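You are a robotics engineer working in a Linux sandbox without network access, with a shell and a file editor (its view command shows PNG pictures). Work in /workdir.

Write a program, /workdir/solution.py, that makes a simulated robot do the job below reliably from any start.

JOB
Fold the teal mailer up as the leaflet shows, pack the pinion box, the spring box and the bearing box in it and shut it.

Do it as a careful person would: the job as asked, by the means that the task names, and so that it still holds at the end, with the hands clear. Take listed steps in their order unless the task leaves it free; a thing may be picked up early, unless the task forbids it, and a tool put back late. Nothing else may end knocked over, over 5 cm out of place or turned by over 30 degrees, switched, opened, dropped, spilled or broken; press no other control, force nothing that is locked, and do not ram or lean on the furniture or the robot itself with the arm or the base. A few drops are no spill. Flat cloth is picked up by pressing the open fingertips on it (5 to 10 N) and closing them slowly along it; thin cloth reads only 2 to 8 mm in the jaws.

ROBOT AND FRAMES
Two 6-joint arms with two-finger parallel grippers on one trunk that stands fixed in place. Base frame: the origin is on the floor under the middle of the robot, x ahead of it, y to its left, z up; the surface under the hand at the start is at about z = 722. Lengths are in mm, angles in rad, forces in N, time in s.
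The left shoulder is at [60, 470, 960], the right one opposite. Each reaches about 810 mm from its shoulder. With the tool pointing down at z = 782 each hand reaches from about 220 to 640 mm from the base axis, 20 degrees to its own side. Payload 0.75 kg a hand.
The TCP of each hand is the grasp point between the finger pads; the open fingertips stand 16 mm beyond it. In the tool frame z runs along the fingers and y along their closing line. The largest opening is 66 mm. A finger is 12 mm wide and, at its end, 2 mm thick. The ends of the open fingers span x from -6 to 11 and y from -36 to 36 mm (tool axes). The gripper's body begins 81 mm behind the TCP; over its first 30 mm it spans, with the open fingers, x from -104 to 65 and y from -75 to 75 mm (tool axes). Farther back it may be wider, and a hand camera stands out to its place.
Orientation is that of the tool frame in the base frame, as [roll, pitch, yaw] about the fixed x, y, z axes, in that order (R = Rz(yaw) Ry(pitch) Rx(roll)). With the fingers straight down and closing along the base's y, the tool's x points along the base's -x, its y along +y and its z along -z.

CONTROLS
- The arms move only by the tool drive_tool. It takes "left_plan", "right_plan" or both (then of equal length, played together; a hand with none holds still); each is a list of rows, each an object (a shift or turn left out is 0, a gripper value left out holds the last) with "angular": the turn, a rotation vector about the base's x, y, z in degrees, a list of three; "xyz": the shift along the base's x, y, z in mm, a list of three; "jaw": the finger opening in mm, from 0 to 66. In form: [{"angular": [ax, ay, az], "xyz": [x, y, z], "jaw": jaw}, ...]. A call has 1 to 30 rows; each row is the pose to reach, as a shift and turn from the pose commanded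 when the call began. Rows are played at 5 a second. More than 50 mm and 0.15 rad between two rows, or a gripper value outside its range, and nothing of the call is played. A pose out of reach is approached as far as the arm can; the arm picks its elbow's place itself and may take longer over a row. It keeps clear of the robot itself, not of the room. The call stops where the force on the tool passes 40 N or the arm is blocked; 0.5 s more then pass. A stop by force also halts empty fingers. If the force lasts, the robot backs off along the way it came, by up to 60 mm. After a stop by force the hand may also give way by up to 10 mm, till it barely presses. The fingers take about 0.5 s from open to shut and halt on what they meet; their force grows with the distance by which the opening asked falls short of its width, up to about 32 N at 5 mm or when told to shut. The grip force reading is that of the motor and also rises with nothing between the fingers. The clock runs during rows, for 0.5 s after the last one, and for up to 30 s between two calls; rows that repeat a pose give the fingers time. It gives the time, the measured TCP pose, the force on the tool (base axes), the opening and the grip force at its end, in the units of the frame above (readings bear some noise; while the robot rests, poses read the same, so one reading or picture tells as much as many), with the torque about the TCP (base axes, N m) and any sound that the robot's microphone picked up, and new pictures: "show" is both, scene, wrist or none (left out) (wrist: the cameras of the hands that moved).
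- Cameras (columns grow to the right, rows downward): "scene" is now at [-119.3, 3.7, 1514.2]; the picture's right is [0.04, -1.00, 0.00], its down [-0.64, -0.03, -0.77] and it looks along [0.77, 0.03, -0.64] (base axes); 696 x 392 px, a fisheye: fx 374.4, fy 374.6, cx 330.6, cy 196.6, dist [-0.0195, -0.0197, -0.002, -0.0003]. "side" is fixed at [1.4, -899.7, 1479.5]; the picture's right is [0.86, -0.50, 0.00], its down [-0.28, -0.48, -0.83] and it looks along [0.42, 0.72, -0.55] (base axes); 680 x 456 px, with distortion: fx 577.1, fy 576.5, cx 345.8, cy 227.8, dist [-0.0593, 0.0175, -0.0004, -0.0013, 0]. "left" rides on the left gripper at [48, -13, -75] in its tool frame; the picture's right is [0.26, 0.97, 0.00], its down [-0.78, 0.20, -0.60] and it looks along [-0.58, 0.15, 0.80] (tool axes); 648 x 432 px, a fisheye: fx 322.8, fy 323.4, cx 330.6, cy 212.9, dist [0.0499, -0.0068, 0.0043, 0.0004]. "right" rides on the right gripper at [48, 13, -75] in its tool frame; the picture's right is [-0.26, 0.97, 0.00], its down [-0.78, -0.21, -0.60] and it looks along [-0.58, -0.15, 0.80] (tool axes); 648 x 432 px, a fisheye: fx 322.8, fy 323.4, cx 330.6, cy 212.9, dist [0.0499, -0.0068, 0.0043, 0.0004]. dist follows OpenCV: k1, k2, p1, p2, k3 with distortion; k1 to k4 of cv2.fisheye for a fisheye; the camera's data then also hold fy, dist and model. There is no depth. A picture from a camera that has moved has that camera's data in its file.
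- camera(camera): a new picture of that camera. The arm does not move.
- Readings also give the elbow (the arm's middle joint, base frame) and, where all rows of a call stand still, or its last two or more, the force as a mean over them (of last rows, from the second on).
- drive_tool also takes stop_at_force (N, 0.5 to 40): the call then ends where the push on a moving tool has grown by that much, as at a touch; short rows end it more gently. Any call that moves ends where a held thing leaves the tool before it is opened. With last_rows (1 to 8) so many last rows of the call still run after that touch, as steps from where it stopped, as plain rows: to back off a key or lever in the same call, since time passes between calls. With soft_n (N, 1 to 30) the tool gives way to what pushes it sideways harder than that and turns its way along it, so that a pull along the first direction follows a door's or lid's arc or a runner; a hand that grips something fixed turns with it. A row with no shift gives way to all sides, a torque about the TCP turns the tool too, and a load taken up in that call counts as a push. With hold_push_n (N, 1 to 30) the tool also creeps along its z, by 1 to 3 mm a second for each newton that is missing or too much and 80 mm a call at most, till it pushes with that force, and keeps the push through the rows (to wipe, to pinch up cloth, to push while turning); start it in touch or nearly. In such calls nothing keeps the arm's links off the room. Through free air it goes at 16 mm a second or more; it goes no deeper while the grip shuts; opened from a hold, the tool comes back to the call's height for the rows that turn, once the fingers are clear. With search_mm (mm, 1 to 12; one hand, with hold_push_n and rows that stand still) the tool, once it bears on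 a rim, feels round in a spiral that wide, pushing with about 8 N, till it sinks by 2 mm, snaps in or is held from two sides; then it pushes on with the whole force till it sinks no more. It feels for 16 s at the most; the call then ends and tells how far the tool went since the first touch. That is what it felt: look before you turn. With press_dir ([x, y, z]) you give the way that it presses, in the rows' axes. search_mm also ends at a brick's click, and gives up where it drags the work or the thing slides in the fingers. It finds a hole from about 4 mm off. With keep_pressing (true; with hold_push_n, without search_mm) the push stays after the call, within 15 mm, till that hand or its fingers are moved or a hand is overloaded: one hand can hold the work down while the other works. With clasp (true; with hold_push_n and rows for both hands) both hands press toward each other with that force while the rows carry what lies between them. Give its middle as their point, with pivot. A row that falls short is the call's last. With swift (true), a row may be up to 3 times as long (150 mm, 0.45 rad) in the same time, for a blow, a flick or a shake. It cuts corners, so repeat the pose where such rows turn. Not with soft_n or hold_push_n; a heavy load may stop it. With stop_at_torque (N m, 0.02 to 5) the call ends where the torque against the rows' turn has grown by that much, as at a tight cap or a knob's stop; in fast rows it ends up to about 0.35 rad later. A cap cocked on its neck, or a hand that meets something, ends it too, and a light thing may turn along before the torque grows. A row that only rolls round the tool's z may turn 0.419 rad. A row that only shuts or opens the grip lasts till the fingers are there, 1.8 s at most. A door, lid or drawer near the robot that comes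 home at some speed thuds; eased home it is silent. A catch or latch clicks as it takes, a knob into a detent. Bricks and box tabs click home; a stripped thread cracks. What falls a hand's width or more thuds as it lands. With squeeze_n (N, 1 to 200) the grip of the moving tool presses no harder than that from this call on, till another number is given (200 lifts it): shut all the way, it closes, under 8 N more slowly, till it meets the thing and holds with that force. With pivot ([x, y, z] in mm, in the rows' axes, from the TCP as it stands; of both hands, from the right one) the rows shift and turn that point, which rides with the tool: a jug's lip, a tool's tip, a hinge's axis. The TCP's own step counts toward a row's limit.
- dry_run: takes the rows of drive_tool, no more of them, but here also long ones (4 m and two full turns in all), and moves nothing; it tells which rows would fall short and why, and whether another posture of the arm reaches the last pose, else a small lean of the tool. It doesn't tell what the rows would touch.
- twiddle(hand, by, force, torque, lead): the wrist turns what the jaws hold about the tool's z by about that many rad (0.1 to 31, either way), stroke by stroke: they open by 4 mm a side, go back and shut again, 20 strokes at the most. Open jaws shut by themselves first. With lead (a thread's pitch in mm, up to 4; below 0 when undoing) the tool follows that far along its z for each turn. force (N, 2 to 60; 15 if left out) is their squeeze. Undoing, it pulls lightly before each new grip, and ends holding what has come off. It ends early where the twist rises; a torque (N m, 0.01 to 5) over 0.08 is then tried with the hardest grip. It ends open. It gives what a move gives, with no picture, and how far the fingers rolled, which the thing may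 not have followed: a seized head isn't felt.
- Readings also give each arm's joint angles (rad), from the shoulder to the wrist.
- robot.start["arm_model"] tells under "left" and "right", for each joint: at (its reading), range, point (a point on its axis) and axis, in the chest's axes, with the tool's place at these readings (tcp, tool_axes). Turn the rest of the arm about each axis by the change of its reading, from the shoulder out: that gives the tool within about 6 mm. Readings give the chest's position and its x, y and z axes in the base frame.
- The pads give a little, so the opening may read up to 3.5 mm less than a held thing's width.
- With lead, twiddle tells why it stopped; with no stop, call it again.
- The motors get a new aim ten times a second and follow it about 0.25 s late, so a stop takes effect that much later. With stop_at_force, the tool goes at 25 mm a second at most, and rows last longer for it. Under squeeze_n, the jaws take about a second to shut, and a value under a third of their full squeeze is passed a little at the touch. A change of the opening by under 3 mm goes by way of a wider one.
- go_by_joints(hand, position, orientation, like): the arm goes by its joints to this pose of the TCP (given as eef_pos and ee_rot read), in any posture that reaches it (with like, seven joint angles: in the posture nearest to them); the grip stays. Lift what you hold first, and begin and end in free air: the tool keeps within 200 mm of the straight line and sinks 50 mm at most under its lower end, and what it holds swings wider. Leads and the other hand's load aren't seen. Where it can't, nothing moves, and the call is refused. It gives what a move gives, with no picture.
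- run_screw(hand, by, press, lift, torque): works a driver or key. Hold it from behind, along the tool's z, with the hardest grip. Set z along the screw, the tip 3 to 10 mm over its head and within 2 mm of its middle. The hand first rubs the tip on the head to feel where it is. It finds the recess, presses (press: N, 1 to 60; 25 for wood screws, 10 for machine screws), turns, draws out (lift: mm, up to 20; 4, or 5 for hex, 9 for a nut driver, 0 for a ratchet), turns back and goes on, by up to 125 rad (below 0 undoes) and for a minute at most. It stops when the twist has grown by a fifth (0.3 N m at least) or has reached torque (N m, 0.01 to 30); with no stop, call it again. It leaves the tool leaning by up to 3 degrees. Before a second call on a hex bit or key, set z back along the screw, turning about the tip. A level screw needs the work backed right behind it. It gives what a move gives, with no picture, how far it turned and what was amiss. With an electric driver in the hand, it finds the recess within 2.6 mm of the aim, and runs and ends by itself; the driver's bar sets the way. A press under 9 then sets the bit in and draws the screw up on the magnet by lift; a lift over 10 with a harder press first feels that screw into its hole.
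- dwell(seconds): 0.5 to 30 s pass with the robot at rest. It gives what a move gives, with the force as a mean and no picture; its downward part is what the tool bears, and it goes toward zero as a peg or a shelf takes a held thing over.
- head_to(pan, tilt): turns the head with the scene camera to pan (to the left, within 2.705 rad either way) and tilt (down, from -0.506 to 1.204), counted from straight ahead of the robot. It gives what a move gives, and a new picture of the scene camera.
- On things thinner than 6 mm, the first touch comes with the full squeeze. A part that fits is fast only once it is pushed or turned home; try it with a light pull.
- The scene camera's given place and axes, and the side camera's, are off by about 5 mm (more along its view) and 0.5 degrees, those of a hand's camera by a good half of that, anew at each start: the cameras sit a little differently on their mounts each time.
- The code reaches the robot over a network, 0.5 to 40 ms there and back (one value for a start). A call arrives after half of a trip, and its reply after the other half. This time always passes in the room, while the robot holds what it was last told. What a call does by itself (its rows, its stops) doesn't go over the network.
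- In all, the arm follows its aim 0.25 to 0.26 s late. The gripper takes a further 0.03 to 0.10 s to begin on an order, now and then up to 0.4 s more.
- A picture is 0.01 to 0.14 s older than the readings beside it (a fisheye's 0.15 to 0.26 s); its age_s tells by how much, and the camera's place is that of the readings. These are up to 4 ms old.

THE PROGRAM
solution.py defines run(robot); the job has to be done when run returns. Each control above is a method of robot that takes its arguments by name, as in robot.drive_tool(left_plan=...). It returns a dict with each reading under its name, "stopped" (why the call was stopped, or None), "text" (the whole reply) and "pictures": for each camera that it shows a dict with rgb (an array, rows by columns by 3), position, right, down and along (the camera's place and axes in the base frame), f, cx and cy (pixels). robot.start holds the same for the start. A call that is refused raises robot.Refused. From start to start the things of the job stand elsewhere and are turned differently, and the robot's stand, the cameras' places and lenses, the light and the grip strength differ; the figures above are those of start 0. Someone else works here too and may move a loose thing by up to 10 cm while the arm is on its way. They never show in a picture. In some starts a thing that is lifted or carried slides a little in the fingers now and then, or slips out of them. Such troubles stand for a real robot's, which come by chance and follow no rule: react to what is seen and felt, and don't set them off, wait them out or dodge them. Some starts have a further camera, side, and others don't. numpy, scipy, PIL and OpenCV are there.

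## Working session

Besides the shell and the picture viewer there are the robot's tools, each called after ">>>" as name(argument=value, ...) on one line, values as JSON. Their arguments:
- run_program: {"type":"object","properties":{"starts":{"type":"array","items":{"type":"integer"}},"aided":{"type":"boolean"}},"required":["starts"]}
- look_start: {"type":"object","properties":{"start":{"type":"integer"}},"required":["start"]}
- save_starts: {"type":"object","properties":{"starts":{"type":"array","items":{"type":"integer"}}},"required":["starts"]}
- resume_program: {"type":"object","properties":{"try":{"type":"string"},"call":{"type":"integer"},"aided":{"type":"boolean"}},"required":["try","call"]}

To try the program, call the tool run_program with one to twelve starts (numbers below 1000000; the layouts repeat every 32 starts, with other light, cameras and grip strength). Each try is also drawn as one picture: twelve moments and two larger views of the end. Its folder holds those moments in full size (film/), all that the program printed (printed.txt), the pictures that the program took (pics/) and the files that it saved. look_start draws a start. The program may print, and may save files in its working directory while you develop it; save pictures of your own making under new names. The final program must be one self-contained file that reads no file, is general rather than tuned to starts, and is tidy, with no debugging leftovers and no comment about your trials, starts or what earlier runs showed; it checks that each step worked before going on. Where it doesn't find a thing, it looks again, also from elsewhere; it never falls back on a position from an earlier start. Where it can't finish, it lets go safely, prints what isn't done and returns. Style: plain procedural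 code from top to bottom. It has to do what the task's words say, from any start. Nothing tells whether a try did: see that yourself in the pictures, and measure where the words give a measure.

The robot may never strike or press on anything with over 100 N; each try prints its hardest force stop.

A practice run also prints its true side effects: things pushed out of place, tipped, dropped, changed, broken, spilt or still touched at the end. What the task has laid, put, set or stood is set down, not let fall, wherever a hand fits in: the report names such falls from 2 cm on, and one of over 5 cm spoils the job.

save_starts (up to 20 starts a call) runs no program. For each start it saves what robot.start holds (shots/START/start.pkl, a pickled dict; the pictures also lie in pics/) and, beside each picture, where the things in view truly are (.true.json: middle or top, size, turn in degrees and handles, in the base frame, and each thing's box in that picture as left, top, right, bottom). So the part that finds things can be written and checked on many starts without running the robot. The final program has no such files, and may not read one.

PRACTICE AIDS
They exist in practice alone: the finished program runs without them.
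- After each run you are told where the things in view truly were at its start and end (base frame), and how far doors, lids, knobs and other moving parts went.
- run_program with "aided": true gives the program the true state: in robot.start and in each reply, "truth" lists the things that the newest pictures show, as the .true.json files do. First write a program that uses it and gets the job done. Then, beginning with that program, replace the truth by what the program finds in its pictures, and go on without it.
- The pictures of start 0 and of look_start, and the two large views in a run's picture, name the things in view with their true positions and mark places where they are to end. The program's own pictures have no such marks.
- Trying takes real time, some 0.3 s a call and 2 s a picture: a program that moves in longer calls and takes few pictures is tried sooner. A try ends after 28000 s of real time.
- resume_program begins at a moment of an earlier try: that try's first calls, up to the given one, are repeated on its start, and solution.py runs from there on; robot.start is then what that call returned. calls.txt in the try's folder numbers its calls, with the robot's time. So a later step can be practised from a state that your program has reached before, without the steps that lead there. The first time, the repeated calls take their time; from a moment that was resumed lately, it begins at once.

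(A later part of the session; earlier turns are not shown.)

View /tmp/m.png

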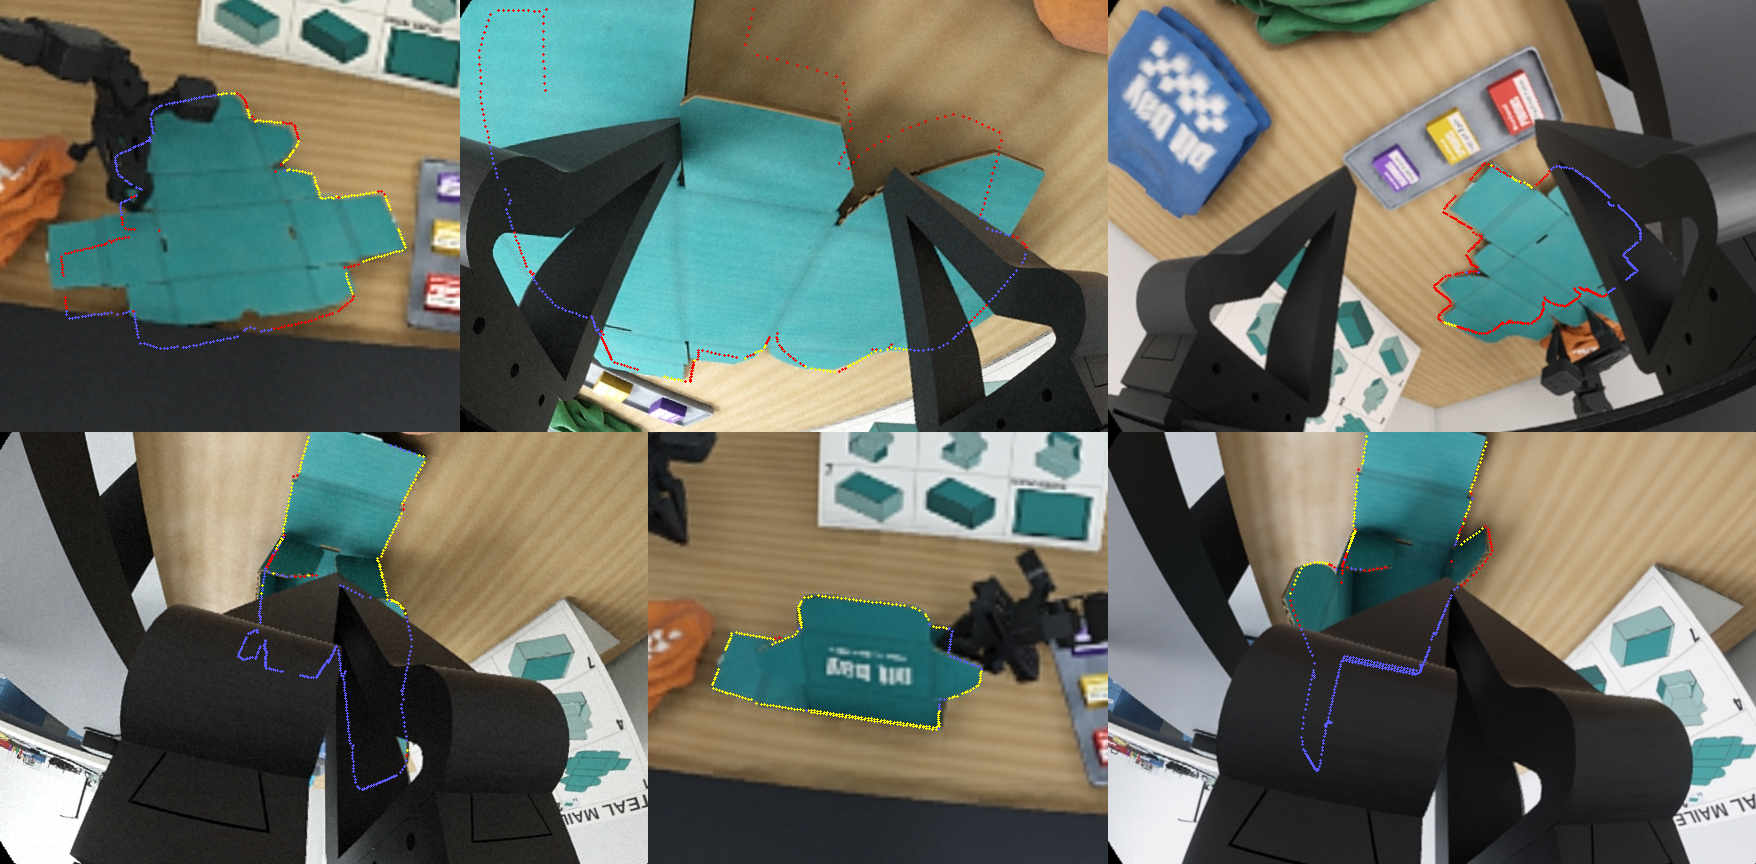

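```bash
cd /workdir; wc -l dev/*.py; cat dev/core.py dev/model.py
```

```text
     0 dev/calposes.py
    49 dev/coll.py
   222 dev/core.py
    80 dev/drv.py
   109 dev/dv.py
   106 dev/find.py
    49 dev/flat.py
   546 dev/job.py
    36 dev/kin.py
   102 dev/lib.py
    18 dev/lid_ok.py
   158 dev/main.py
    25 dev/model.py
    17 dev/mont.py
    39 dev/off.py
   272 dev/see.py
    73 dev/sim.py
    30 dev/util.py
    26 dev/vt.py
  1957 total
import numpy as np
from scipy.spatial.transform import Rotation

# ---------------------------------------------------------------- arm model
HANDS = ("left", "right")
SHOULDER = {"left": np.array([60.0, 470, 960]), "right": np.array([60.0, -470, 960])}
SIGNS = {"left": np.array([-1.0, 1, 1, -1, 1, -1]), "right": np.ones(6)}
LOW = np.array([-3.05, -1.81, 0.04, -3.05, -1.83, -3.05])
HIGH = np.array([3.05, 1.22, 3.10, 3.05, 2.19, 3.05])
FLANGE = np.array([[0.0, 0, 1], [0, 1, 0], [-1, 0, 0]])
DOWN = np.diag([-1.0, 1, -1])
LAG = np.array([4.5, 12.5, 7.0, 2.5, 2.5, 6.0]) * 1e-3      # rad that friction holds a joint back
GIVE = np.array([5.0, 4.3, 4.0, 15.0, 5.0, 50.0]) * 1e-6    # rad per N mm
rad = np.radians
ARM = {}


def rot_x(a):
    c, s = np.cos(a), np.sin(a)
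    return np.array([[1, 0, 0], [0, c, -s], [0, s, c]])


def rot_y(a):
    c, s = np.cos(a), np.sin(a)
    return np.array([[c, 0, s], [0, 1, 0], [-s, 0, c]])


def rot_z(a):
    c, s = np.cos(a), np.sin(a)
    return np.array([[c, -s, 0], [s, c, 0], [0, 0, 1]])


def rotvec(R):
    return Rotation.from_matrix(R).as_rotvec()


def rotmat(w):
    return Rotation.from_rotvec(w).as_matrix()


def orient(heading, tilt, spin=0):
    """Tool axes: fingers tilted from the vertical toward a heading, then spun about themselves (degrees)."""
    return rot_z(rad(heading)) @ rot_y(-rad(tilt)) @ DOWN @ rot_z(rad(spin))


def chain(hand, q):
    """TCP, tool axes, joint axes and points on these axes."""
    q = q * SIGNS[hand]
    R1 = rot_z(q[0])
    R2 = R1 @ rot_y(q[1])
    elbow = SHOULDER[hand] + R2 @ [60, 0, 300]
    R3 = R2 @ rot_y(q[2] - np.pi / 2)
    wrist = elbow + 300 * R3[:, 0]
    R4 = R3 @ rot_x(q[3])
    R5 = R4 @ rot_y(q[4])
    axes = np.array([R1[:, 2], R1[:, 1], R1[:, 1], R3[:, 0], R4[:, 1], R5[:, 0]]) * SIGNS[hand][:, None]
    points = np.array([SHOULDER[hand], SHOULDER[hand], elbow, wrist, wrist, wrist])
    return wrist + 199.7 * R5[:, 0], R5 @ rot_x(q[5]) @ FLANGE, axes, points


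def solve(hand, P, R, like=None):
    """Joint angles for a pose (the wrist posture nearest to like), or None beyond the arm's length."""
    w = P - 199.7 * R[:, 2] - SHOULDER[hand]
    flat, dist, upper = np.hypot(w[0], w[1]), np.linalg.norm(w), np.hypot(60, 300)
    if dist > upper + 299.5:
        return None
    lean = np.arctan2(flat, w[2]) - np.arccos((upper ** 2 + dist ** 2 - 300 ** 2) / (2 * upper * dist))
    bend = np.pi - np.arccos((upper ** 2 + 300 ** 2 - dist ** 2) / (600 * upper))
    q1, q2, q3 = np.arctan2(w[1], w[0]), lean - np.arctan2(60, 300), bend + np.arctan2(60, 300)
    M = (rot_z(q1) @ rot_y(q2 + q3 - np.pi / 2)).T @ R @ FLANGE.T
    q4, q5, q6 = np.arctan2(M[1, 0], -M[2, 0]), np.arccos(np.clip(M[0, 0], -1, 1)), np.arctan2(M[0, 1], M[0, 2])
    both = [np.array([q1, q2, q3, q4, q5, q6]) * SIGNS[hand],
            np.array([q1, q2, q3, q4 - np.copysign(np.pi, q4), -q5, q6 - np.copysign(np.pi, q6)]) * SIGNS[hand]]
    if like is None:
        return both[0] if abs(q4) < 2.6 else both[1]
    return min(both, key=lambda q: np.abs(q - like).sum())


def sag(hand, q):
    """How far each joint hangs off its command under the arm's weight."""
    P, R, axes, points = chain(hand, q)
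    load = lambda at: np.cross(at - points, [0, 0, -1e-6]).__mul__(axes).sum(1)
    return (load(points[2]) * [0, 49, 0, 0, 0, 0] + load(points[3]) * [0, -17, 45, 0, 0, 0]
            + load(P) * [0, 35, -4, 51, 17, 0] + (load(P - 100 * R[:, 0]) - load(P)) * [0, 0, 0, -22, -18, 39])


# ---------------------------------------------------------------- moving
class Trouble(Exception):
    """The job cannot go on as planned."""


def read_pose(reply, hand):
    return np.array(reply[hand + "_eef_pos"]), Rotation.from_euler("xyz", reply[hand + "_ee_rot"]).as_matrix()


def take_readings(reply):
    for hand, arm in ARM.items():
        joints = np.delete(np.array(reply[hand + "_joint angles"]), 2)
        arm["pose"] = read_pose(reply, hand)
        fine = solve(hand, *arm["pose"], like=joints)
        arm["read"] = fine if fine is not None and np.abs(fine - joints).max() < 0.02 else joints
        arm["force"] = np.array(reply.get(hand + "_mean force", reply[hand + "_ft_force"]))
        arm["width"] = reply[hand + "_gripper_width"]


def begin(robot):
    for hand in HANDS:
        ARM[hand] = dict(offset=np.zeros(6), mount=np.zeros(6), sense=np.zeros(6), bias=np.zeros(6),
                         push=np.zeros(3), jaw=66.0)
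    take_readings(robot.start)
    for hand, arm in ARM.items():
        arm["goal"] = arm["read"].copy()
        arm["command"] = (chain(hand, arm["read"] - sag(hand, arm["read"]))[0], DOWN)


def hand_pose(hand, key="read"):
    """Where the hand truly is (or, with key "goal", where it was last sent)."""
    return chain(hand, ARM[hand][key] + ARM[hand]["offset"])[:2]


def joints_for(hand, P, R, like=None):
    q = solve(hand, P, R, like)
    if q is None or (q - ARM[hand]["offset"] < LOW + 0.03).any() or (q - ARM[hand]["offset"] > HIGH - 0.03).any():
        raise Trouble("the %s hand cannot reach %s" % (hand, np.round(P)))
    return q - ARM[hand]["offset"]


def stations(hand, way, step):
    """Cuts a way of (TCP, axes, jaw, push, free) into rows of (joints, jaw, push); free legs go by the joints."""
    arm = ARM[hand]
    q, jaw, push, rows = arm["goal"], arm["jaw"], arm["push"], []
    for P1, R1, jaw1, push1, free in way:
        P0, R0 = chain(hand, q + arm["offset"])[:2]
        q0, jaw0, push0 = q, jaw, push
        P1, R1 = P0 if P1 is None else P1, R0 if R1 is None else R1
        jaw, push = jaw if jaw1 is None else jaw1, np.zeros(3) if push1 is None else np.array(push1, float)
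        turn = rotvec(R1 @ R0.T)
        count = max(np.linalg.norm(P1 - P0) / step, np.linalg.norm(turn) / min(0.11, step / 100), 1)
        if free:
            q1 = joints_for(hand, P1, R1)
            count = max(count, np.abs(q1 - q0).max() / 0.12)
        count = int(np.ceil(count - 1e-6))
        for t in np.arange(1, count + 1) / count:
            q = q0 + (q1 - q0) * t if free else joints_for(hand, P0 + (P1 - P0) * t, rotmat(turn * t) @ R0, q)
            rows.append((q, jaw0 + (jaw - jaw0) * t, push0 + (push - push0) * t))
    return rows


def aims(hand, rows):
    """Commanded poses that make the soft arm pass through these rows, no step larger than is allowed."""
    arm = ARM[hand]
    last, sense, pose, out = arm["goal"], arm["sense"], arm["command"], []
    for q, jaw, push in rows:
        sense = np.clip(sense + (q - last) / 0.002, -1, 1)
        P, R, axes, points = chain(hand, q)
        torque = np.cross(axes, P + 16 * R[:, 2] - points) @ push
        P, R = chain(hand, q - sag(hand, q) + LAG * sense + GIVE * torque)[:2]
        P, R = P + arm["bias"][:3], rotmat(arm["bias"][3:]) @ R
        turn = rotvec(R @ pose[1].T)
        count = int(max(np.linalg.norm(P - pose[0]) / 48, np.linalg.norm(turn) / 0.145, np.abs(q - last).max() / 0.2)) + 1
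        for t in np.arange(1, count + 1) / count:
            out.append(dict(command=(pose[0] + (P - pose[0]) * t, rotmat(turn * t) @ pose[1]),
                            goal=last + (q - last) * t, sense=sense, jaw=jaw, push=push))
        last, pose = q, (P, R)
    return out


def play(robot, rows, show="none", **options):
    """Plays rows of both hands together. A stopped call makes the measured pose the new starting point."""
    for hand, arm in ARM.items():
        if arm.pop("slack", False) and hand not in rows:
            rows = {**rows, hand: [(arm["goal"], arm["jaw"], arm["push"])]}
    plans = {hand: aims(hand, r) for hand, r in rows.items()}
    total = max(len(p) for p in plans.values())
    for first in range(0, total, 30):
        last, call = min(first + 30, total), {}
        for hand, plan in plans.items():
            P0, R0 = ARM[hand]["command"]
            part = [plan[min(i, len(plan) - 1)] for i in range(first, last)]
            call[hand + "_plan"] = [dict(xyz=(a["command"][0] - P0).tolist(), jaw=float(a["jaw"]),
                                         angular=np.degrees(rotvec(a["command"][1] @ R0.T)).tolist()) for a in part]
            ARM[hand].update(part[-1])
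        reply = robot.drive_tool(show=show if last == total else "none", **call, **options)
        take_readings(reply)
        if reply["stopped"] or "out of reach" in reply["text"]:
            for hand, arm in ARM.items():
                held = chain(hand, arm["read"] - sag(hand, arm["read"]))[:2]
                if hand in plans:
                    arm.update(command=held, goal=arm["read"], sense=np.zeros(6), push=np.zeros(3), bias=np.zeros(6))
                elif reply["stopped"]:
                    arm.update(command=held, bias=np.zeros(6), slack=True)
            if "left the tool" in str(reply["stopped"]):
                done = first + int(reply["stopped"].split("row ")[1].split()[0])
                rest = {hand: [(a["goal"], a["jaw"], a["push"]) for a in plan[min(done, len(plan) - 1):]]
                        for hand, plan in plans.items()}
                return play(robot, rest, show, **options)
            raise Trouble(reply["stopped"] or [l for l in reply["text"].split("\n") if "out of reach" in l][0])
    return reply


def move(robot, step=20, left=None, right=None, **options):
    ways = {hand: way for hand, way in zip(HANDS, (left, right)) if way}
    return play(robot, {hand: stations(hand, way, step) for hand, way in ways.items()}, **options)


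def trim(robot, hands, tolerance=1.2, rounds=3):
    """In free air: corrects what is left between the goal and the readings."""
    for _ in range(rounds):
        rows = {}
        for hand in hands:
            arm = ARM[hand]
            (P0, R0), (P1, R1) = arm["pose"], chain(hand, arm["goal"])[:2]
            miss = np.r_[P1 - P0, rotvec(R1 @ R0.T)]
            if np.linalg.norm(miss * [1, 1, 1, 30, 30, 30]) > tolerance:
                limit = np.array([30, 30, 30, 0.1, 0.1, 0.1])
                arm["bias"] = np.clip(arm["bias"] + miss, -limit, limit)
                joints = arm["goal"] - arm["read"]
                arm["sense"] = np.clip(arm["sense"] + joints / 0.002 * (np.abs(joints) > 0.002), -1, 1)
                rows[hand] = [(arm["goal"], arm["jaw"], arm["push"])]
        if not rows:
            break
        play(robot, rows)
from core import *

# ---------------------------------------------------------------- the mailer
# Its frame: x toward the lid, y to the left of that, the origin on the table under the middle of the base.
X, Y, Z = np.eye(3)
HINGES = {"front": ("base", -X, 51.5), "back": ("base", X, 51.5), "lid": ("back", X, 112.5), "tuck": ("lid", X, 212)}
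SIDES = {"left": 1, "right": -1}
for side, out in (("left", Y), ("right", -Y)):
    HINGES.update({side + " front ear": ("front", out, 79.5), side + " back ear": ("back", out, 79.5),
                   side + " wing": ("lid", out, 72.5), side + " outer": ("base", out, 83.3),
                   side + " top": (side + " outer", out, 144.5), side + " inner": (side + " top", out, 151.5)})


def panel_frame(name, angles):
    """Turn and shift that take a panel from the flat blank to its folded place."""
    if name == "base":
        return np.eye(3), np.zeros(3)
    parent, out, distance = HINGES[name]
    R0, t0 = panel_frame(parent, angles)
    R, at = rotmat(np.cross(out, Z) * rad(angles.get(name, 0))), out * distance + 1.5 * Z
    return R0 @ R, t0 + R0 @ (at - R @ at)


def axes_from(along, closing):
    return np.column_stack([np.cross(closing, along), closing, along])
```

```bash
cd /workdir; cat dev/job.py
```

```text
from find import *


def say(*a): pass


# ---------------------------------------------------------------- moving about the mailer
ROOM = {}
PARK = {"left": (np.array([350.0, 290, 985]), orient(-75, 0)), "right": (np.array([350.0, -250, 985]), orient(75, 0))}


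def tip_to(p, R, jaw=None, push=None, finger=0.0, free=False):
    """A leg that takes a fingertip (finger mm along the closing line) to p, all in the mailer's frame."""
    M = BOX["axes"]
    return BOX["at"] + M @ (np.array(p, float) - R @ (TIP + finger * Y)), M @ R, jaw, None if push is None else M @ push, free


def tip_now(hand, finger=0.0):
    P, R = hand_pose(hand)
    return BOX["axes"].T @ (P + R @ (TIP + finger * Y) - BOX["at"])


def on_panel(name, p, angles=None):
    turn, shift = panel_frame(name, angles or BOX["angles"])
    return turn @ np.array(p, float) + shift


def park(robot, *hands):
    move(robot, step=40, **{hand: [(*PARK[hand], 66, None, True)] for hand in hands})


def arrive(robot, hand, hover, via=(), changed={}):
    """Goes to a hover pose and looks from there; follows a mailer that isn't where it was."""
    for _ in range(3):
        leg = hover()
        move(robot, step=40, **{hand: [*via, leg]})
        look(robot, hand, changed=changed)
        if np.linalg.norm(hover()[0] - leg[0]) < 15:
            return
        via = ()
    raise Trouble("the mailer does not lie still")


def within_room(at, yaw):
    """The nearest place where the mailer, turned that way, keeps off the leaflet and the tray."""
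    points = np.vstack([on_panel(name, [*corner, 0]) for name in PANELS for corner in OUTLINES[name]]) @ rot_z(rad(yaw)).T
    x, low = min(at[0], ROOM["far"] - points[:, 0].max()), points[points[:, 2] < 30]
    return np.array([x, max(at[1], (np.interp(x + low[:, 0], *ROOM["tray"]) + 9 - low[:, 1]).max())])


def lies_at(goal, yaw, reach=14, turn=6):
    return np.linalg.norm(BOX["at"][:2] - within_room(goal, yaw)) < reach and abs(BOX["yaw"] - yaw) < turn


def carry(robot, leg, goal, yaw, middle=None):
    """Slides the gripped mailer over the table; leg gives the grip in the mailer's frame."""
    start, yaw0, way = BOX["at"][:2], BOX["yaw"], []
    shares, places = ([0, 1], [start, goal]) if middle is None else ([0, 0.35, 0.65, 1], [start, middle, middle, goal])
    count = int(np.clip(abs(yaw - yaw0) / 7, 10, 26))
    for t in np.arange(1, count + 1) / count:
        turned = yaw0 + (yaw - yaw0) * t
        set_frame(within_room([np.interp(t, shares, v) for v in zip(*places)], turned), turned)
        way.append(leg())
    move(robot, step=14, left=way)


def press_down(robot, hand, p, R, hover, force):
    """The shut fingers press the mailer on the table, and stay there."""
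    arrive(robot, hand, lambda: tip_to(p + hover, R, 0, free=True))
    move(robot, step=30, **{hand: [tip_to(p + 8 * Z, R)]})
    trim(robot, [hand], 2)
    move(robot, step=5, **{hand: [tip_to(p, R), tip_to(p, R, push=-force * Z)]})
    BOX["hold"] = hand, p, R


def hold_base(robot, x, y, heading, spin, force=20):
    R = orient(heading - BOX["yaw"], 46, spin)
    press_down(robot, "right", np.array([x, y, 4.0]), R, 70 * Z - 30 * R[:, 2], force)


def hold_wall(robot, side, hand, x=-20, y=60, tilt=62, force=26):
    s = SIDES[side]
    press_down(robot, hand, np.array([x, s * y, 65.0]), orient(-90 * s, tilt, 90 * s), np.array([0, 30 * s, 50]), force)


def unhold(robot):
    if "hold" in BOX:
        hand, p, R = BOX.pop("hold")
        move(robot, step=20, **{hand: [tip_to(p + 6 * Z, R), tip_to(p + 15 * Z - 60 * R[:, 2], R), tip_to(p + 70 * Z - 80 * R[:, 2], R)]})


def back_off(robot):
    """The hands that aren't holding the mailer down let go, draw back and go aside."""
    for hand in HANDS:
        P, R = hand_pose(hand)
        if hand != BOX.get("hold", [None])[0] and np.linalg.norm(P - PARK[hand][0]) > 40:
            jaw, drawn = min(66, ARM[hand]["width"] + 14), P - 50 * R[:, 2] + 20 * Z
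            high = np.array([*drawn[:2], max(drawn[2], PARK[hand][0][2] - 30)])
            for way in ([(P + 3 * Z, R, jaw, None, False)] * 3, [(drawn, R, jaw, None, False)], [(high, R, jaw, None, False)]):
                try:
                    move(robot, step=15, squeeze_n=200, **{hand: way})
                except Trouble:
                    continue
            park(robot, hand)


# ---------------------------------------------------------------- lifting flat card
def clamp_lift(robot, name, across, length, flip=1, top=38):
    """One finger presses at the hinge, the other on the flap's edge; rolling the hand tips the flap up."""
    _, out, distance = HINGES[name]
    hinge, span = out * distance + across + 3 * Z, min(66, length + 10)
    inside, level, press = span - length - 2.5, np.degrees(2.4 / span), -18 * Z

    def leg(lift, tilt, jaw, width, push=None, free=False):
        R = orient(np.degrees(np.arctan2(-out[1], -out[0])), tilt, 90 * flip)
        return tip_to(hinge - out * inside + lift * Z, R, jaw, push, flip * width / 2, free)

    arrive(robot, "left", lambda: leg(70, level, span, span, free=True))
    move(robot, step=30, left=[leg(6, level, span, span)])
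    trim(robot, ["left"])
    move(robot, step=4, left=[leg(0, level, span, span), leg(0, level, span, span, press)])
    move(robot, step=4, left=[leg(0, level, span - 14, span - 2.5, press)] * 2, squeeze_n=10)
    width = ARM["left"]["width"]
    say(robot, "clamped", "left")
    move(robot, step=12, left=[leg(0, -t, span - 14, width, press) for t in np.linspace(0, top, 5)[1:]])
    say(robot, "rolled", "left")
    now = ARM["left"]["width"]
    move(robot, step=5, left=[leg(0, -top, span - 14, width)] * 2 + [leg(2, -top, now + 2, width), leg(6, -top, span, width)])
    move(robot, step=15, squeeze_n=200, left=[leg(15, -top, span, width), leg(60, 0, span, width)])
    look(robot, "left", changed={name: (0, 25)})


def ear_leg(lift, jaw=None, angle=0, push=None, free=False):
    """Both fingers on the edges of the left back ear, which turns with the back wall."""
    turn, shift = panel_frame("back", {"back": angle})
    return tip_to(turn @ [81.7, 102, 1.8 + lift] + shift, turn @ orient(180, 2.5, -90), jaw, push, free=free)


def take_ear(robot):
    """Lifts the ear a little, if need be, and grips it across its width."""
    for attempt in range(3):
        if attempt or BOX["angles"]["left back ear"] < 7:
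            clamp_lift(robot, "left back ear", 77 * X, 49.5, -1)
        arrive(robot, "left", lambda: ear_leg(55, 66, free=True))
        move(robot, step=25, left=[ear_leg(7)])
        trim(robot, ["left"])
        move(robot, step=4, squeeze_n=20, left=[ear_leg(0, jaw, push=-2 * Z) for jaw in (66, 46, 46)])
        say(robot, "ear held", "left")
        if 50 < ARM["left"]["width"] < 61:
            return
        move(robot, step=20, left=[ear_leg(2, 66), ear_leg(55)])
    raise Trouble("the ear slips from the fingers")


def drag_by_ear(robot, goal, yaw):
    take_ear(robot)
    carry(robot, lambda: ear_leg(4), goal, yaw)
    say(robot, "carried", "left")
    move(robot, step=20, squeeze_n=200, left=[ear_leg(2), ear_leg(2, 66), ear_leg(2, 66), ear_leg(55)])
    look(robot, "left", "right")


def lift_by_ear(robot):
    take_ear(robot)
    move(robot, step=10, left=[ear_leg(1, None, angle) for angle in np.linspace(0, 50, 6)])
    say(robot, "lifted", "left")
    move(robot, step=12, squeeze_n=200, left=[ear_leg(1, None, 35), ear_leg(1, None, 22), ear_leg(2, 66, 22),
                                              ear_leg(2, 66, 22), ear_leg(70, 66, 22)])
    look(robot, "left", changed={"back": (0, 35)})


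# ---------------------------------------------------------------- back wall and front wall
def on_wall(name, y, radius, angle):
    """A point on the outer face of the front or back wall, that far from its hinge."""
    out = HINGES[name][1]
    return on_panel(name, out * (51.5 + radius) + y * Y, {name: angle})


def crease(robot, wall, leg, finger=0.0):
    """Presses an overfolded wall ever harder, till it is bent so far that it will stay upright."""
    out, angle = HINGES[wall][1], 140
    for force in (10, 16, 21, 25, 28, 30, 30, 32, 32, 32):
        slant = out * np.sin(rad(angle + 5)) + Z * (1 - np.cos(rad(angle + 5)))
        move(robot, step=5, left=[leg(angle, -force * slant / np.linalg.norm(slant))] * 6)
        p = tip_now("left", finger)
        angle = max(angle, np.degrees(np.arctan2(p[2] - 1.5, p @ out - 51.5)) + 3)
        say(robot, "crease %d %.0f" % (force, angle), "left")
        if angle >= 157:
            break
    return angle


def fold_back_wall(robot):
    """The shut fingers go under the tuck and sweep it over; then they slide down and crease the wall."""
    def leg(radius, angle, y=42, push=None, free=False):
        tilt = np.interp(angle, [10, 40, 120, 140], [45, 55, 55, 45])
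        return tip_to(on_wall("back", y, radius, angle), orient(-105, tilt, -90), 0, push, 0, free)

    now = BOX["angles"]["back"]
    move(robot, step=40, left=[leg(185, now + 25, 150, free=True), leg(182, max(7, now - 18), 100), leg(180, max(6, now - 18), 55)])
    sweep = ((178, 20), (175, 35), (172, 50), (170, 65), (168, 80), (165, 100), (150, 118))
    move(robot, step=22, left=[leg(radius, angle) for radius, angle in sweep if angle > now - 10])
    say(robot, "up", "left")
    move(robot, step=15, left=[leg(110, 128, 36), leg(75, 132, 30), leg(50, 134, 25), leg(50, 140, 25)])
    angle = crease(robot, "back", lambda angle, push: leg(50, angle, 25, push))
    move(robot, step=15, left=[leg(50, angle, 25), leg(50, 132, 25), leg(100, 125, 36), leg(150, 112), leg(165, 95),
                               leg(168, 75), leg(180, 68, 150)])
    park(robot, "left")
    BOX["angles"].update({"right back ear": -30, "left back ear": -30, "right wing": -15})
    look(robot, "left", changed={"back": (20, 105), "left back ear": (-45, 20), "right back ear": (-45, 5), "right wing": (-30, 5)})


def drag_by_tuck(robot, goal, yaw):
    def leg(lift, jaw=None, aside=0, free=False):
        return tip_to(on_panel("tuck", [244, 35 + aside, 1.5]) + lift * Z, orient(0, 0, 90), jaw, free=free)

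    arrive(robot, "left", lambda: leg(0, 66, 75, True))
    move(robot, step=25, left=[leg(0), leg(0)])
    move(robot, left=[leg(0, 0)] * 2)
    say(robot, "tuck held", "left")
    carry(robot, lambda: leg(4), goal, yaw)
    move(robot, step=20, left=[leg(0), leg(0, 50), leg(0, 66), leg(0, 66, 110)])
    park(robot, "left")
    look(robot, "left", "right")


def fold_front_wall(robot):
    """The near finger's pad scoops the wall's upper edge; past the upright, its tip creases the wall."""
    def leg(angle, push=None, back=0.0, lift=0.0, free=False):
        jaw, tilt = np.interp(angle, [60, 140], [66, 26]), np.interp(angle, [15, 90, 140], [3, 20, 33])
        p = on_wall("front", 24, 61 if angle < 70 else 49, angle)
        if angle < 70:
            p = p - rot_y(-rad(tilt)) @ Z * min(14, p[2] - 2.5)
        return tip_to(p - back * X + lift * Z, orient(0, tilt, 90), jaw, push, -jaw / 2, free)

    first = max(10, BOX["angles"]["front"] - 15)
    arrive(robot, "left", lambda: leg(first, None, 4, 60, True))
    move(robot, step=30, left=[leg(first, None, 4, 6)])
    trim(robot, ["left"])
    move(robot, step=8, left=[leg(first, None, 4)] + [leg(a) for a in (12, 17, 24, 32, 45, 60, 75, 95) if a > first])
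    say(robot, "up", "left")
    move(robot, step=12, left=[leg(120), leg(140)])
    angle = crease(robot, "front", leg, -13)
    move(robot, step=12, left=[leg(a) for a in (angle, 140, 120, 95, 75)] + [leg(75, None, 5, 70)])
    BOX["angles"].update({"right front ear": -35, "left front ear": -35})
    look(robot, "left", changed={"front": (5, 105), "left front ear": (-45, 5), "right front ear": (-45, 5)})


def square_walls(robot):
    """Nudges the front wall, and the back wall by the tuck, to the upright."""
    def leg(x, z, free=False):
        return tip_to([x, 20, z], orient(0, 12, 90), 0, free=free)

    move(robot, step=40, left=[leg(-80, 150, True), leg(-80, 45)])
    move(robot, step=6, left=[leg(-51, 45)])
    say(robot, "front squared", "left")
    move(robot, step=30, left=[leg(-75, 45), leg(-75, 180), leg(-40, 245), leg(110, 245), leg(115, 200)])
    move(robot, step=12, left=[leg(25, 200)])
    say(robot, "back squared", "left")
    move(robot, step=30, left=[leg(70, 200), leg(70, 245)])
    park(robot, "left")
    look(robot, "left", changed={"back": (75, 100), "front": (75, 100)})


# ---------------------------------------------------------------- side walls
LEAN = 12


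def fold_ear(robot, side, wall):
    """The shut fingers push an ear far round and keep it there a while, so that it stays square."""
    s, e, ear = SIDES[side], 1 if wall == "back" else -1, "%s %s ear" % (side, wall)

    def leg(angle, away=0, free=False):
        p = on_panel(ear, [e * 69.5, s * 113.5, -3], {wall: 88, ear: max(angle, 0)}) + min(angle, 0) * np.array([-e, s * 0.15, 0])
        heading = np.interp(angle, [10, 120], [-102, -62] if wall == "back" else [-85, -95])
        R = orient(s * heading, np.interp(angle, [10, 120], [45, 50]), s * e * 90)
        return tip_to(p + away * np.array([0, s * 0.6, 0.8]), R, 0, free=free)

    first = np.clip(BOX["angles"][ear] - 20, -55, 40)
    via = tip_to([-20, s * 220, 200], orient(-90 * s, 20, 0), 0, free=True)
    move(robot, step=40, left=[via, leg(first, 70, True), leg(first)])
    trim(robot, ["left"], 2)
    move(robot, step=12, left=[leg(a) for a in range(0, 121, 20) if a > first])
    move(robot, step=8, left=[leg(a) for a in (135, 146, 154, 154)])
    say(robot, "ear over", "left")
    take_readings(robot.dwell(seconds=12))
    move(robot, step=15, left=[leg(a) for a in (130, 105, 80, 55)] + [leg(55, 90), via])
    look(robot, "left", changed={ear: (-45, 100)})


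def flap_leg(side, y, z, tilt, jaw, finger, lean, swing=0, push=None, free=False):
    """The outer (finger 1) or inner (-1) fingertip at y, z in the side flap's cross section."""
    s = SIDES[side]
    R = rot_y(-rad(lean)) @ orient((swing - 90) * s, tilt, 90 * s)
    return tip_to([-12, s * y, z], R, jaw, push, -s * finger * jaw / 2, free)


def curl(radius, angle):
    """y, z of a point on the inner wall, bent that far from the upright outer wall."""
    bend, a = rad(min(angle, 90)), rad(angle)
    return (83.3 - 7 * np.sin(bend) - radius * np.sin(a) + 2 * np.cos(a), 62.7 + 7 * np.cos(bend) + radius * np.cos(a) + 2 * np.sin(a))


def raise_flap(robot, side):
    """Scoops the side flap up and curls it over once, so that it stays half raised."""
    def leg(y, z, free=False):
        return flap_leg(side, y, z, 45, 66, 1, np.interp(z, [30, 90], [0, 15]), free=free)

    def arc(angle, radius=112):
        return leg(83.3 + radius * np.cos(rad(angle)), 1.5 + radius * np.sin(rad(angle)))

    move(robot, step=40, left=[leg(230, 70, True), leg(222, 8)])
    trim(robot, ["left"], 2)
    move(robot, step=7, left=[leg(216, 2), arc(0.5, 113), arc(10), arc(20)])
    say(robot, "scooped", "left")
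    move(robot, step=15, left=[arc(a) for a in (35, 50, 65, 80)] + [leg(*curl(43, 0))])
    move(robot, step=12, left=[leg(*curl(43, a)) for a in (25, 50, 75, 100)])
    say(robot, "curled", "left")
    move(robot, step=20, left=[leg(*curl(43, a)) for a in (70, 35, 0)] + [arc(70), arc(52), leg(185, 110), leg(185, 160)])
    park(robot, "left")
    BOX["angles"].update({side + " top": 22, side + " inner": 22})
    look(robot, "left", changed={side + " outer": (0, 55)})


def roll_flap(robot, side):
    """The open jaws roll the inner wall over the ears and down; a pinch then snaps its tabs home."""
    def leg(y, z, jaw=50, finger=-1, tilt=8, push=None, free=False):
        return flap_leg(side, y, z, tilt, jaw, finger, LEAN, np.interp(y, [100, 185], [0, 25]), push, free)

    move(robot, step=40, left=[leg(185, 150, free=True), leg(170, 85)])
    trim(robot, ["left"], 2)
    move(robot, step=15, left=[leg(135, 88), leg(110, 100), leg(*curl(41, 0))])
    move(robot, step=10, left=[leg(*curl(41, a), 58) for a in (25, 50, 70)] + [leg(99, 68, 60, 1), leg(99, 55, 60, 1)])
    say(robot, "die", "left")
    move(robot, step=6, left=[leg(87, 48, 48, 1, 5), leg(86, 38, 40, 1, 2), leg(86, 29, 31, 1, 0), leg(86, 17, 31, 1, 0)])
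    say(robot, "down", "left")
    move(robot, step=3, left=[leg(85.5, 18, jaw, 1, 0) for jaw in (25, 19, 13)])
    move(robot, step=3, left=[leg(80, 19, 0, 0, 0)] * 3, squeeze_n=200)
    say(robot, "pinched", "left")
    move(robot, step=2, left=[leg(80, 19, 0, 0, 0)] * 3 + [leg(80, 5, 0, 0, 0)], squeeze_n=10)
    say(robot, "dragged", "left")
    shut = ARM["left"]["width"] < 12
    move(robot, step=8, left=[leg(80, 24, 30, 0, 0)] * 2 + [leg(80, 80, 30, 0, 0), leg(78.5, 72, 0, 0, 0)], squeeze_n=200)
    trim(robot, ["left"])
    move(robot, step=3, left=[leg(78.5, 64, 0, 0, 0, -9 * Z)] * 2)
    say(robot, "seated", "left")
    move(robot, step=20, left=[leg(80, 85, 0, 0, 0), leg(150, 150, 0, 0, 0)])
    park(robot, "left")
    if shut:
        finished = {side + " " + part: angle for part, angle in (("outer", 90), ("top", 92), ("inner", 88), ("front ear", 90), ("back ear", 90))}
        BOX["angles"].update(finished)
        LATCHED.update(finished)
    look(robot, "left")


def turn_round(robot, side, goal, yaw, middle):
    """Takes the mailer by a finished side wall and slides it round."""
    def leg(z, jaw):
        return flap_leg(side, 80, z, 0, jaw, 0, LEAN)

    def above(free=False):
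        return tip_to([-30, 0, 235], orient(-90 * SIDES[side], 0, 90 * SIDES[side]), 40, free=free)

    arrive(robot, "left", lambda: leg(150, 40), [above(True)])
    move(robot, step=30, left=[leg(75, 40)])
    trim(robot, ["left"], 2)
    move(robot, step=20, left=[leg(35, 40), leg(35, 0), leg(35, 0)])
    say(robot, "wall held", "left")
    carry(robot, lambda: leg(37, 0), goal, yaw, middle)
    say(robot, "turned", "left")
    move(robot, step=20, left=[leg(35, 0), leg(35, 40), leg(35, 40), leg(110, 40), above()])
    park(robot, "left")
    look(robot, "left", "right")


# ---------------------------------------------------------------- the lid
def fold_wing(robot, side):
    """One finger sweeps a wing forward, the other backs the lid; they pinch the crease and ease off."""
    s = SIDES[side]

    def leg(angle, force=0, away=0.0, jaw=None, free=False):
        jaw, a = jaw or np.interp(angle, [90, 120, 150], [62, 54, 30]), rad(angle)
        along, normal = np.array([-np.sin(a), s * np.cos(a), 0]), np.array([np.cos(a), s * np.sin(a), 0])
        rest = on_panel("lid", [166, 0, 1.5])[0]
        x = np.interp(angle, [0, 40, 90, 120], [rest, rest - 6, rest - 5, 53]) if force else np.interp(angle, [60, 120], [rest, 53])
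        p = np.array([x, s * 72.5, 116]) + np.interp(angle, [-60, 0], [46, 37]) * along + 2 * normal
        return tip_to(p + away * np.array([0, s * 0.8, 0.6]), orient(-90 * s, 55, 0), jaw, -force * normal, -s * jaw / 2, free)

    first = np.clip(BOX["angles"][side + " wing"] - 35, -60, 55)
    via = tip_to([0, 200 * s, 190], orient(-90 * s, 40, 0), 62, free=True)
    arrive(robot, side, lambda: leg(first, away=70, free=True), [via])
    move(robot, step=25, **{side: [leg(first)]})
    trim(robot, [side], 2)
    sweep = [leg(a, np.interp(a, [-30, 40, 130, 150], [0.1, 4, 4, 1])) for a in (-30, 0, 30, 60, 90, 110, 130, 150) if a > first]
    move(robot, step=10, **{side: sweep})
    say(robot, "wing 150", side)
    move(robot, step=8, **{side: [leg(163, jaw=15)] * 3})
    say(robot, "wing pinched", side)
    take_readings(robot.dwell(seconds=10))
    move(robot, step=4, **{side: [leg(a) for a in (150, 135, 120, 105, 90, 75, 60)]})
    move(robot, step=25, **{side: [leg(60, away=70), via]})
    park(robot, side)
    look(robot, side, changed={side + " wing": (-20, 105)})


def bend_tuck(robot):
    """Pinches the upright tuck and tips it forward."""
    def leg(lid, tuck, reach=12, jaw=0, aside=0, free=False):
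        p = on_panel("tuck", [212 + reach, 15 + aside, 1.5], {"back": 88, "lid": lid, "tuck": tuck})
        return tip_to(p, orient(0, lid + tuck, 90), jaw, free=free)

    arrive(robot, "left", lambda: leg(0, 0, 30, 62, 95, True))
    move(robot, step=25, left=[leg(0, 0, 30, 62), leg(0, 0, 12, 62)])
    trim(robot, ["left"], 2)
    move(robot, step=20, left=[leg(0, 0)] * 2)
    say(robot, "tuck held", "left")
    move(robot, step=12, left=[leg(-t * 18, t * 100) for t in (0.25, 0.5, 0.75, 1, 1)])
    say(robot, "tuck bent", "left")
    move(robot, step=12, left=[leg(0, 72), leg(0, 70, 12, 44), leg(0, 62, 12, 44), leg(0, 60, 75, 44)])
    look(robot, "left", changed={"tuck": (0, 70)})


def shut_lid(robot):
    """The front finger draws the lid down by its tuck and steers that behind the front wall; the rear one presses it home."""
    def by_tuck(lid, tuck, tilt, jaw=66, force=0):
        p = on_panel("tuck", [240, 15, -0.5], {"back": 91, "lid": lid, "tuck": tuck})
        toward = np.array([51.5, 15, 62.5]) - p
        return tip_to(p, orient(0, tilt, 90), jaw, force * toward / np.linalg.norm(toward), -jaw / 2)

    def by_both(lid, tuck, reach, span):
        angles = {"back": 88, "lid": lid, "tuck": tuck}
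        front, rear = on_panel("tuck", [212 + reach, 15, 0], angles), on_panel("lid", [112.5 + span, 15, 0], angles)
        line = rear - front
        return tip_to((front + rear) / 2, orient(0, np.degrees(np.arctan2(line[2], line[0])), 90), np.linalg.norm(line), -2 * Z)

    def by_lid(lid, reach, tilt, jaw, force):
        turn, shift = panel_frame("lid", {"back": 91, "lid": lid})
        return tip_to(turn @ [112.5 + reach, 15, 0] + shift, orient(0, tilt, 90), jaw, force * turn[:, 2], jaw / 2)

    move(robot, step=30, left=[tip_to([0, 15, 235], orient(0, 30, 90), 66),
                               tip_to([50, 15, 225], orient(0, 20, 90), 66, finger=-33), by_tuck(-12, 49, 20)])
    trim(robot, ["left"], 2)
    move(robot, step=12, left=[by_tuck(5, 49, 15), by_tuck(22, 49, 10, 66, 1), by_tuck(36, 52, 3, 66, 1), by_tuck(42, 75, -3, 62, 2)])
    say(robot, "tuck 75", "left")
    for state in ((49, 96, 28, 54), (53, 108, 28, 60), (58, 115, 28, 62), (66, 115, 26, 64), (73, 110, 22, 66)):
        move(robot, step=8, left=[by_both(*state)])
        say(robot, "corner %s" % (state,), "left")
    for state in ((72, 66, 15, 60, 2), (80, 70, 5, 66, 3), (90, 74, 0, 66, 4), (92, 74, 0, 66, 10)):
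        move(robot, step=10, left=[by_lid(*state)])
        say(robot, "lid %s" % (state,), "left")
    move(robot, step=10, left=[tip_to([-20, 15, 160], orient(0, 0, 90), 66, finger=33)])
    park(robot, "left")
    BOX["angles"]["tuck"] = 88
    look(robot, "left", changed={"lid": (0, 95)})


# ---------------------------------------------------------------- packing
PARTS = {}


def over_part(pose, z, R, jaw, free=False):
    return np.array([pose[0], pose[1], z]) - R @ TIP, R, jaw, None, free


def grips(name, pose):
    """Ways to take a box, each as tool axes and the width between the pads: first across its width, then along its length."""
    heading, (length, width) = pose[2] % 180, SIZES[name]
    yield rot_y(rad(np.interp(pose[0], [255, 290], [7, 0]))) @ orient(heading, 18, 180), width
    for lean in (20, 33, 42):
        yield orient(heading, lean, 0), width
    for lean in (20, 33, 42):
        if length < 60:
            yield orient(heading - 90, lean, 0), length


def reachable_grip(name, pose):
    for rank, (R, width) in enumerate(grips(name, pose)):
        try:
            for z in (TRAY_FLOOR, TRAY_FLOOR + 70):
                joints_for("right", *over_part(pose, z, R, 66)[:2])
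            return rank, R, width
        except Trouble:
            continue
    raise Trouble("the %s is out of reach" % name)


def seek_part(robot, name):
    """Finds a box in the scene picture, else from the right hand at several places."""
    score, pose = find_part(pictures(robot, "scene")[0], name)
    for x, y in ((300, -150), (420, -150), (330, -30), (380, -280)):
        if score > 0.22:
            return pose
        move(robot, step=40, right=[(np.array([x, y, 985.0]), orient(0, 0), 66, None, True)])
        score, pose = max((find_part(view, name) for view in pictures(robot, "scene", "right")), key=lambda result: result[0])
    raise Trouble("the %s is not to be seen" % name)


def pick(robot, name):
    """Takes a box with the right hand, after a last look from just above it; gives the grip's rank and axes."""
    pose = seek_part(robot, name)
    for _ in range(6):
        rank, R, width = reachable_grip(name, pose)
        move(robot, step=40, right=[over_part(pose, TRAY_FLOOR + 65, R, 66, True)])
        score, now = find_part(pictures(robot, "right")[0], name, middle=pose[:2], span=260)
        spotted(robot, name, score, now)
        if score < 0.3:
            park(robot, "right")
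            now = seek_part(robot, name)
        moved, pose = np.linalg.norm(now[:2] - pose[:2]), now
        if score < 0.3 or moved > 10:
            continue
        rank, R, width = reachable_grip(name, pose)
        move(robot, step=25, right=[over_part(pose, TRAY_FLOOR + 26, R, 66)])
        trim(robot, ["right"])
        move(robot, step=8, squeeze_n=200, right=[over_part(pose, TRAY_FLOOR + 4, R, jaw) for jaw in (66, 66, width + 4, 0, 0)])
        say(robot, "picked", "right")
        if abs(ARM["right"]["width"] - width + 1.5) < 4:
            move(robot, step=15, right=[over_part(pose, TRAY_FLOOR + 40, R, 0)])
            return rank, R, pose
        move(robot, step=20, right=[over_part(pose, TRAY_FLOOR + 4, R, 66)] * 2 + [over_part(pose, TRAY_FLOOR + 65, R, 66)])
    raise Trouble("the %s cannot be gripped" % name)


def lay_in(robot, name, R, floor):
    """Carries the held box over the front wall and sets it down in the middle; tells whether it arrived."""
    R = BOX["axes"].T @ R
    R = rot_z(np.arctan(R[0, 1] / R[1, 1])) @ R

    def leg(x, z, jaw=None):
        return tip_to([x, 0, z], R, jaw)

    move(robot, step=22, right=[leg(-110, 85), leg(-5, 85), leg(3, floor + 25)])
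    held = ARM["right"]["width"] > SIZES[name][1] - 8
    if held:
        trim(robot, ["right"])
        move(robot, step=5, right=[leg(3, floor + 4)] * 2)
        say(robot, "set", "right")
        move(robot, right=[leg(3, floor + 4, SIZES[name][1] + 14)] * 3)
    move(robot, step=20, right=[leg(-5, 85, SIZES[name][1] + 14), leg(-10, 110, 66)])
    score, pose = find_part(pictures(robot, "right")[0], name, TABLE + floor, BOX["at"][:2], 120)
    spotted(robot, name, score, pose)
    move(robot, step=30, right=[leg(-110, 135)])
    return score > 0.3


def spotted(*a): pass
```

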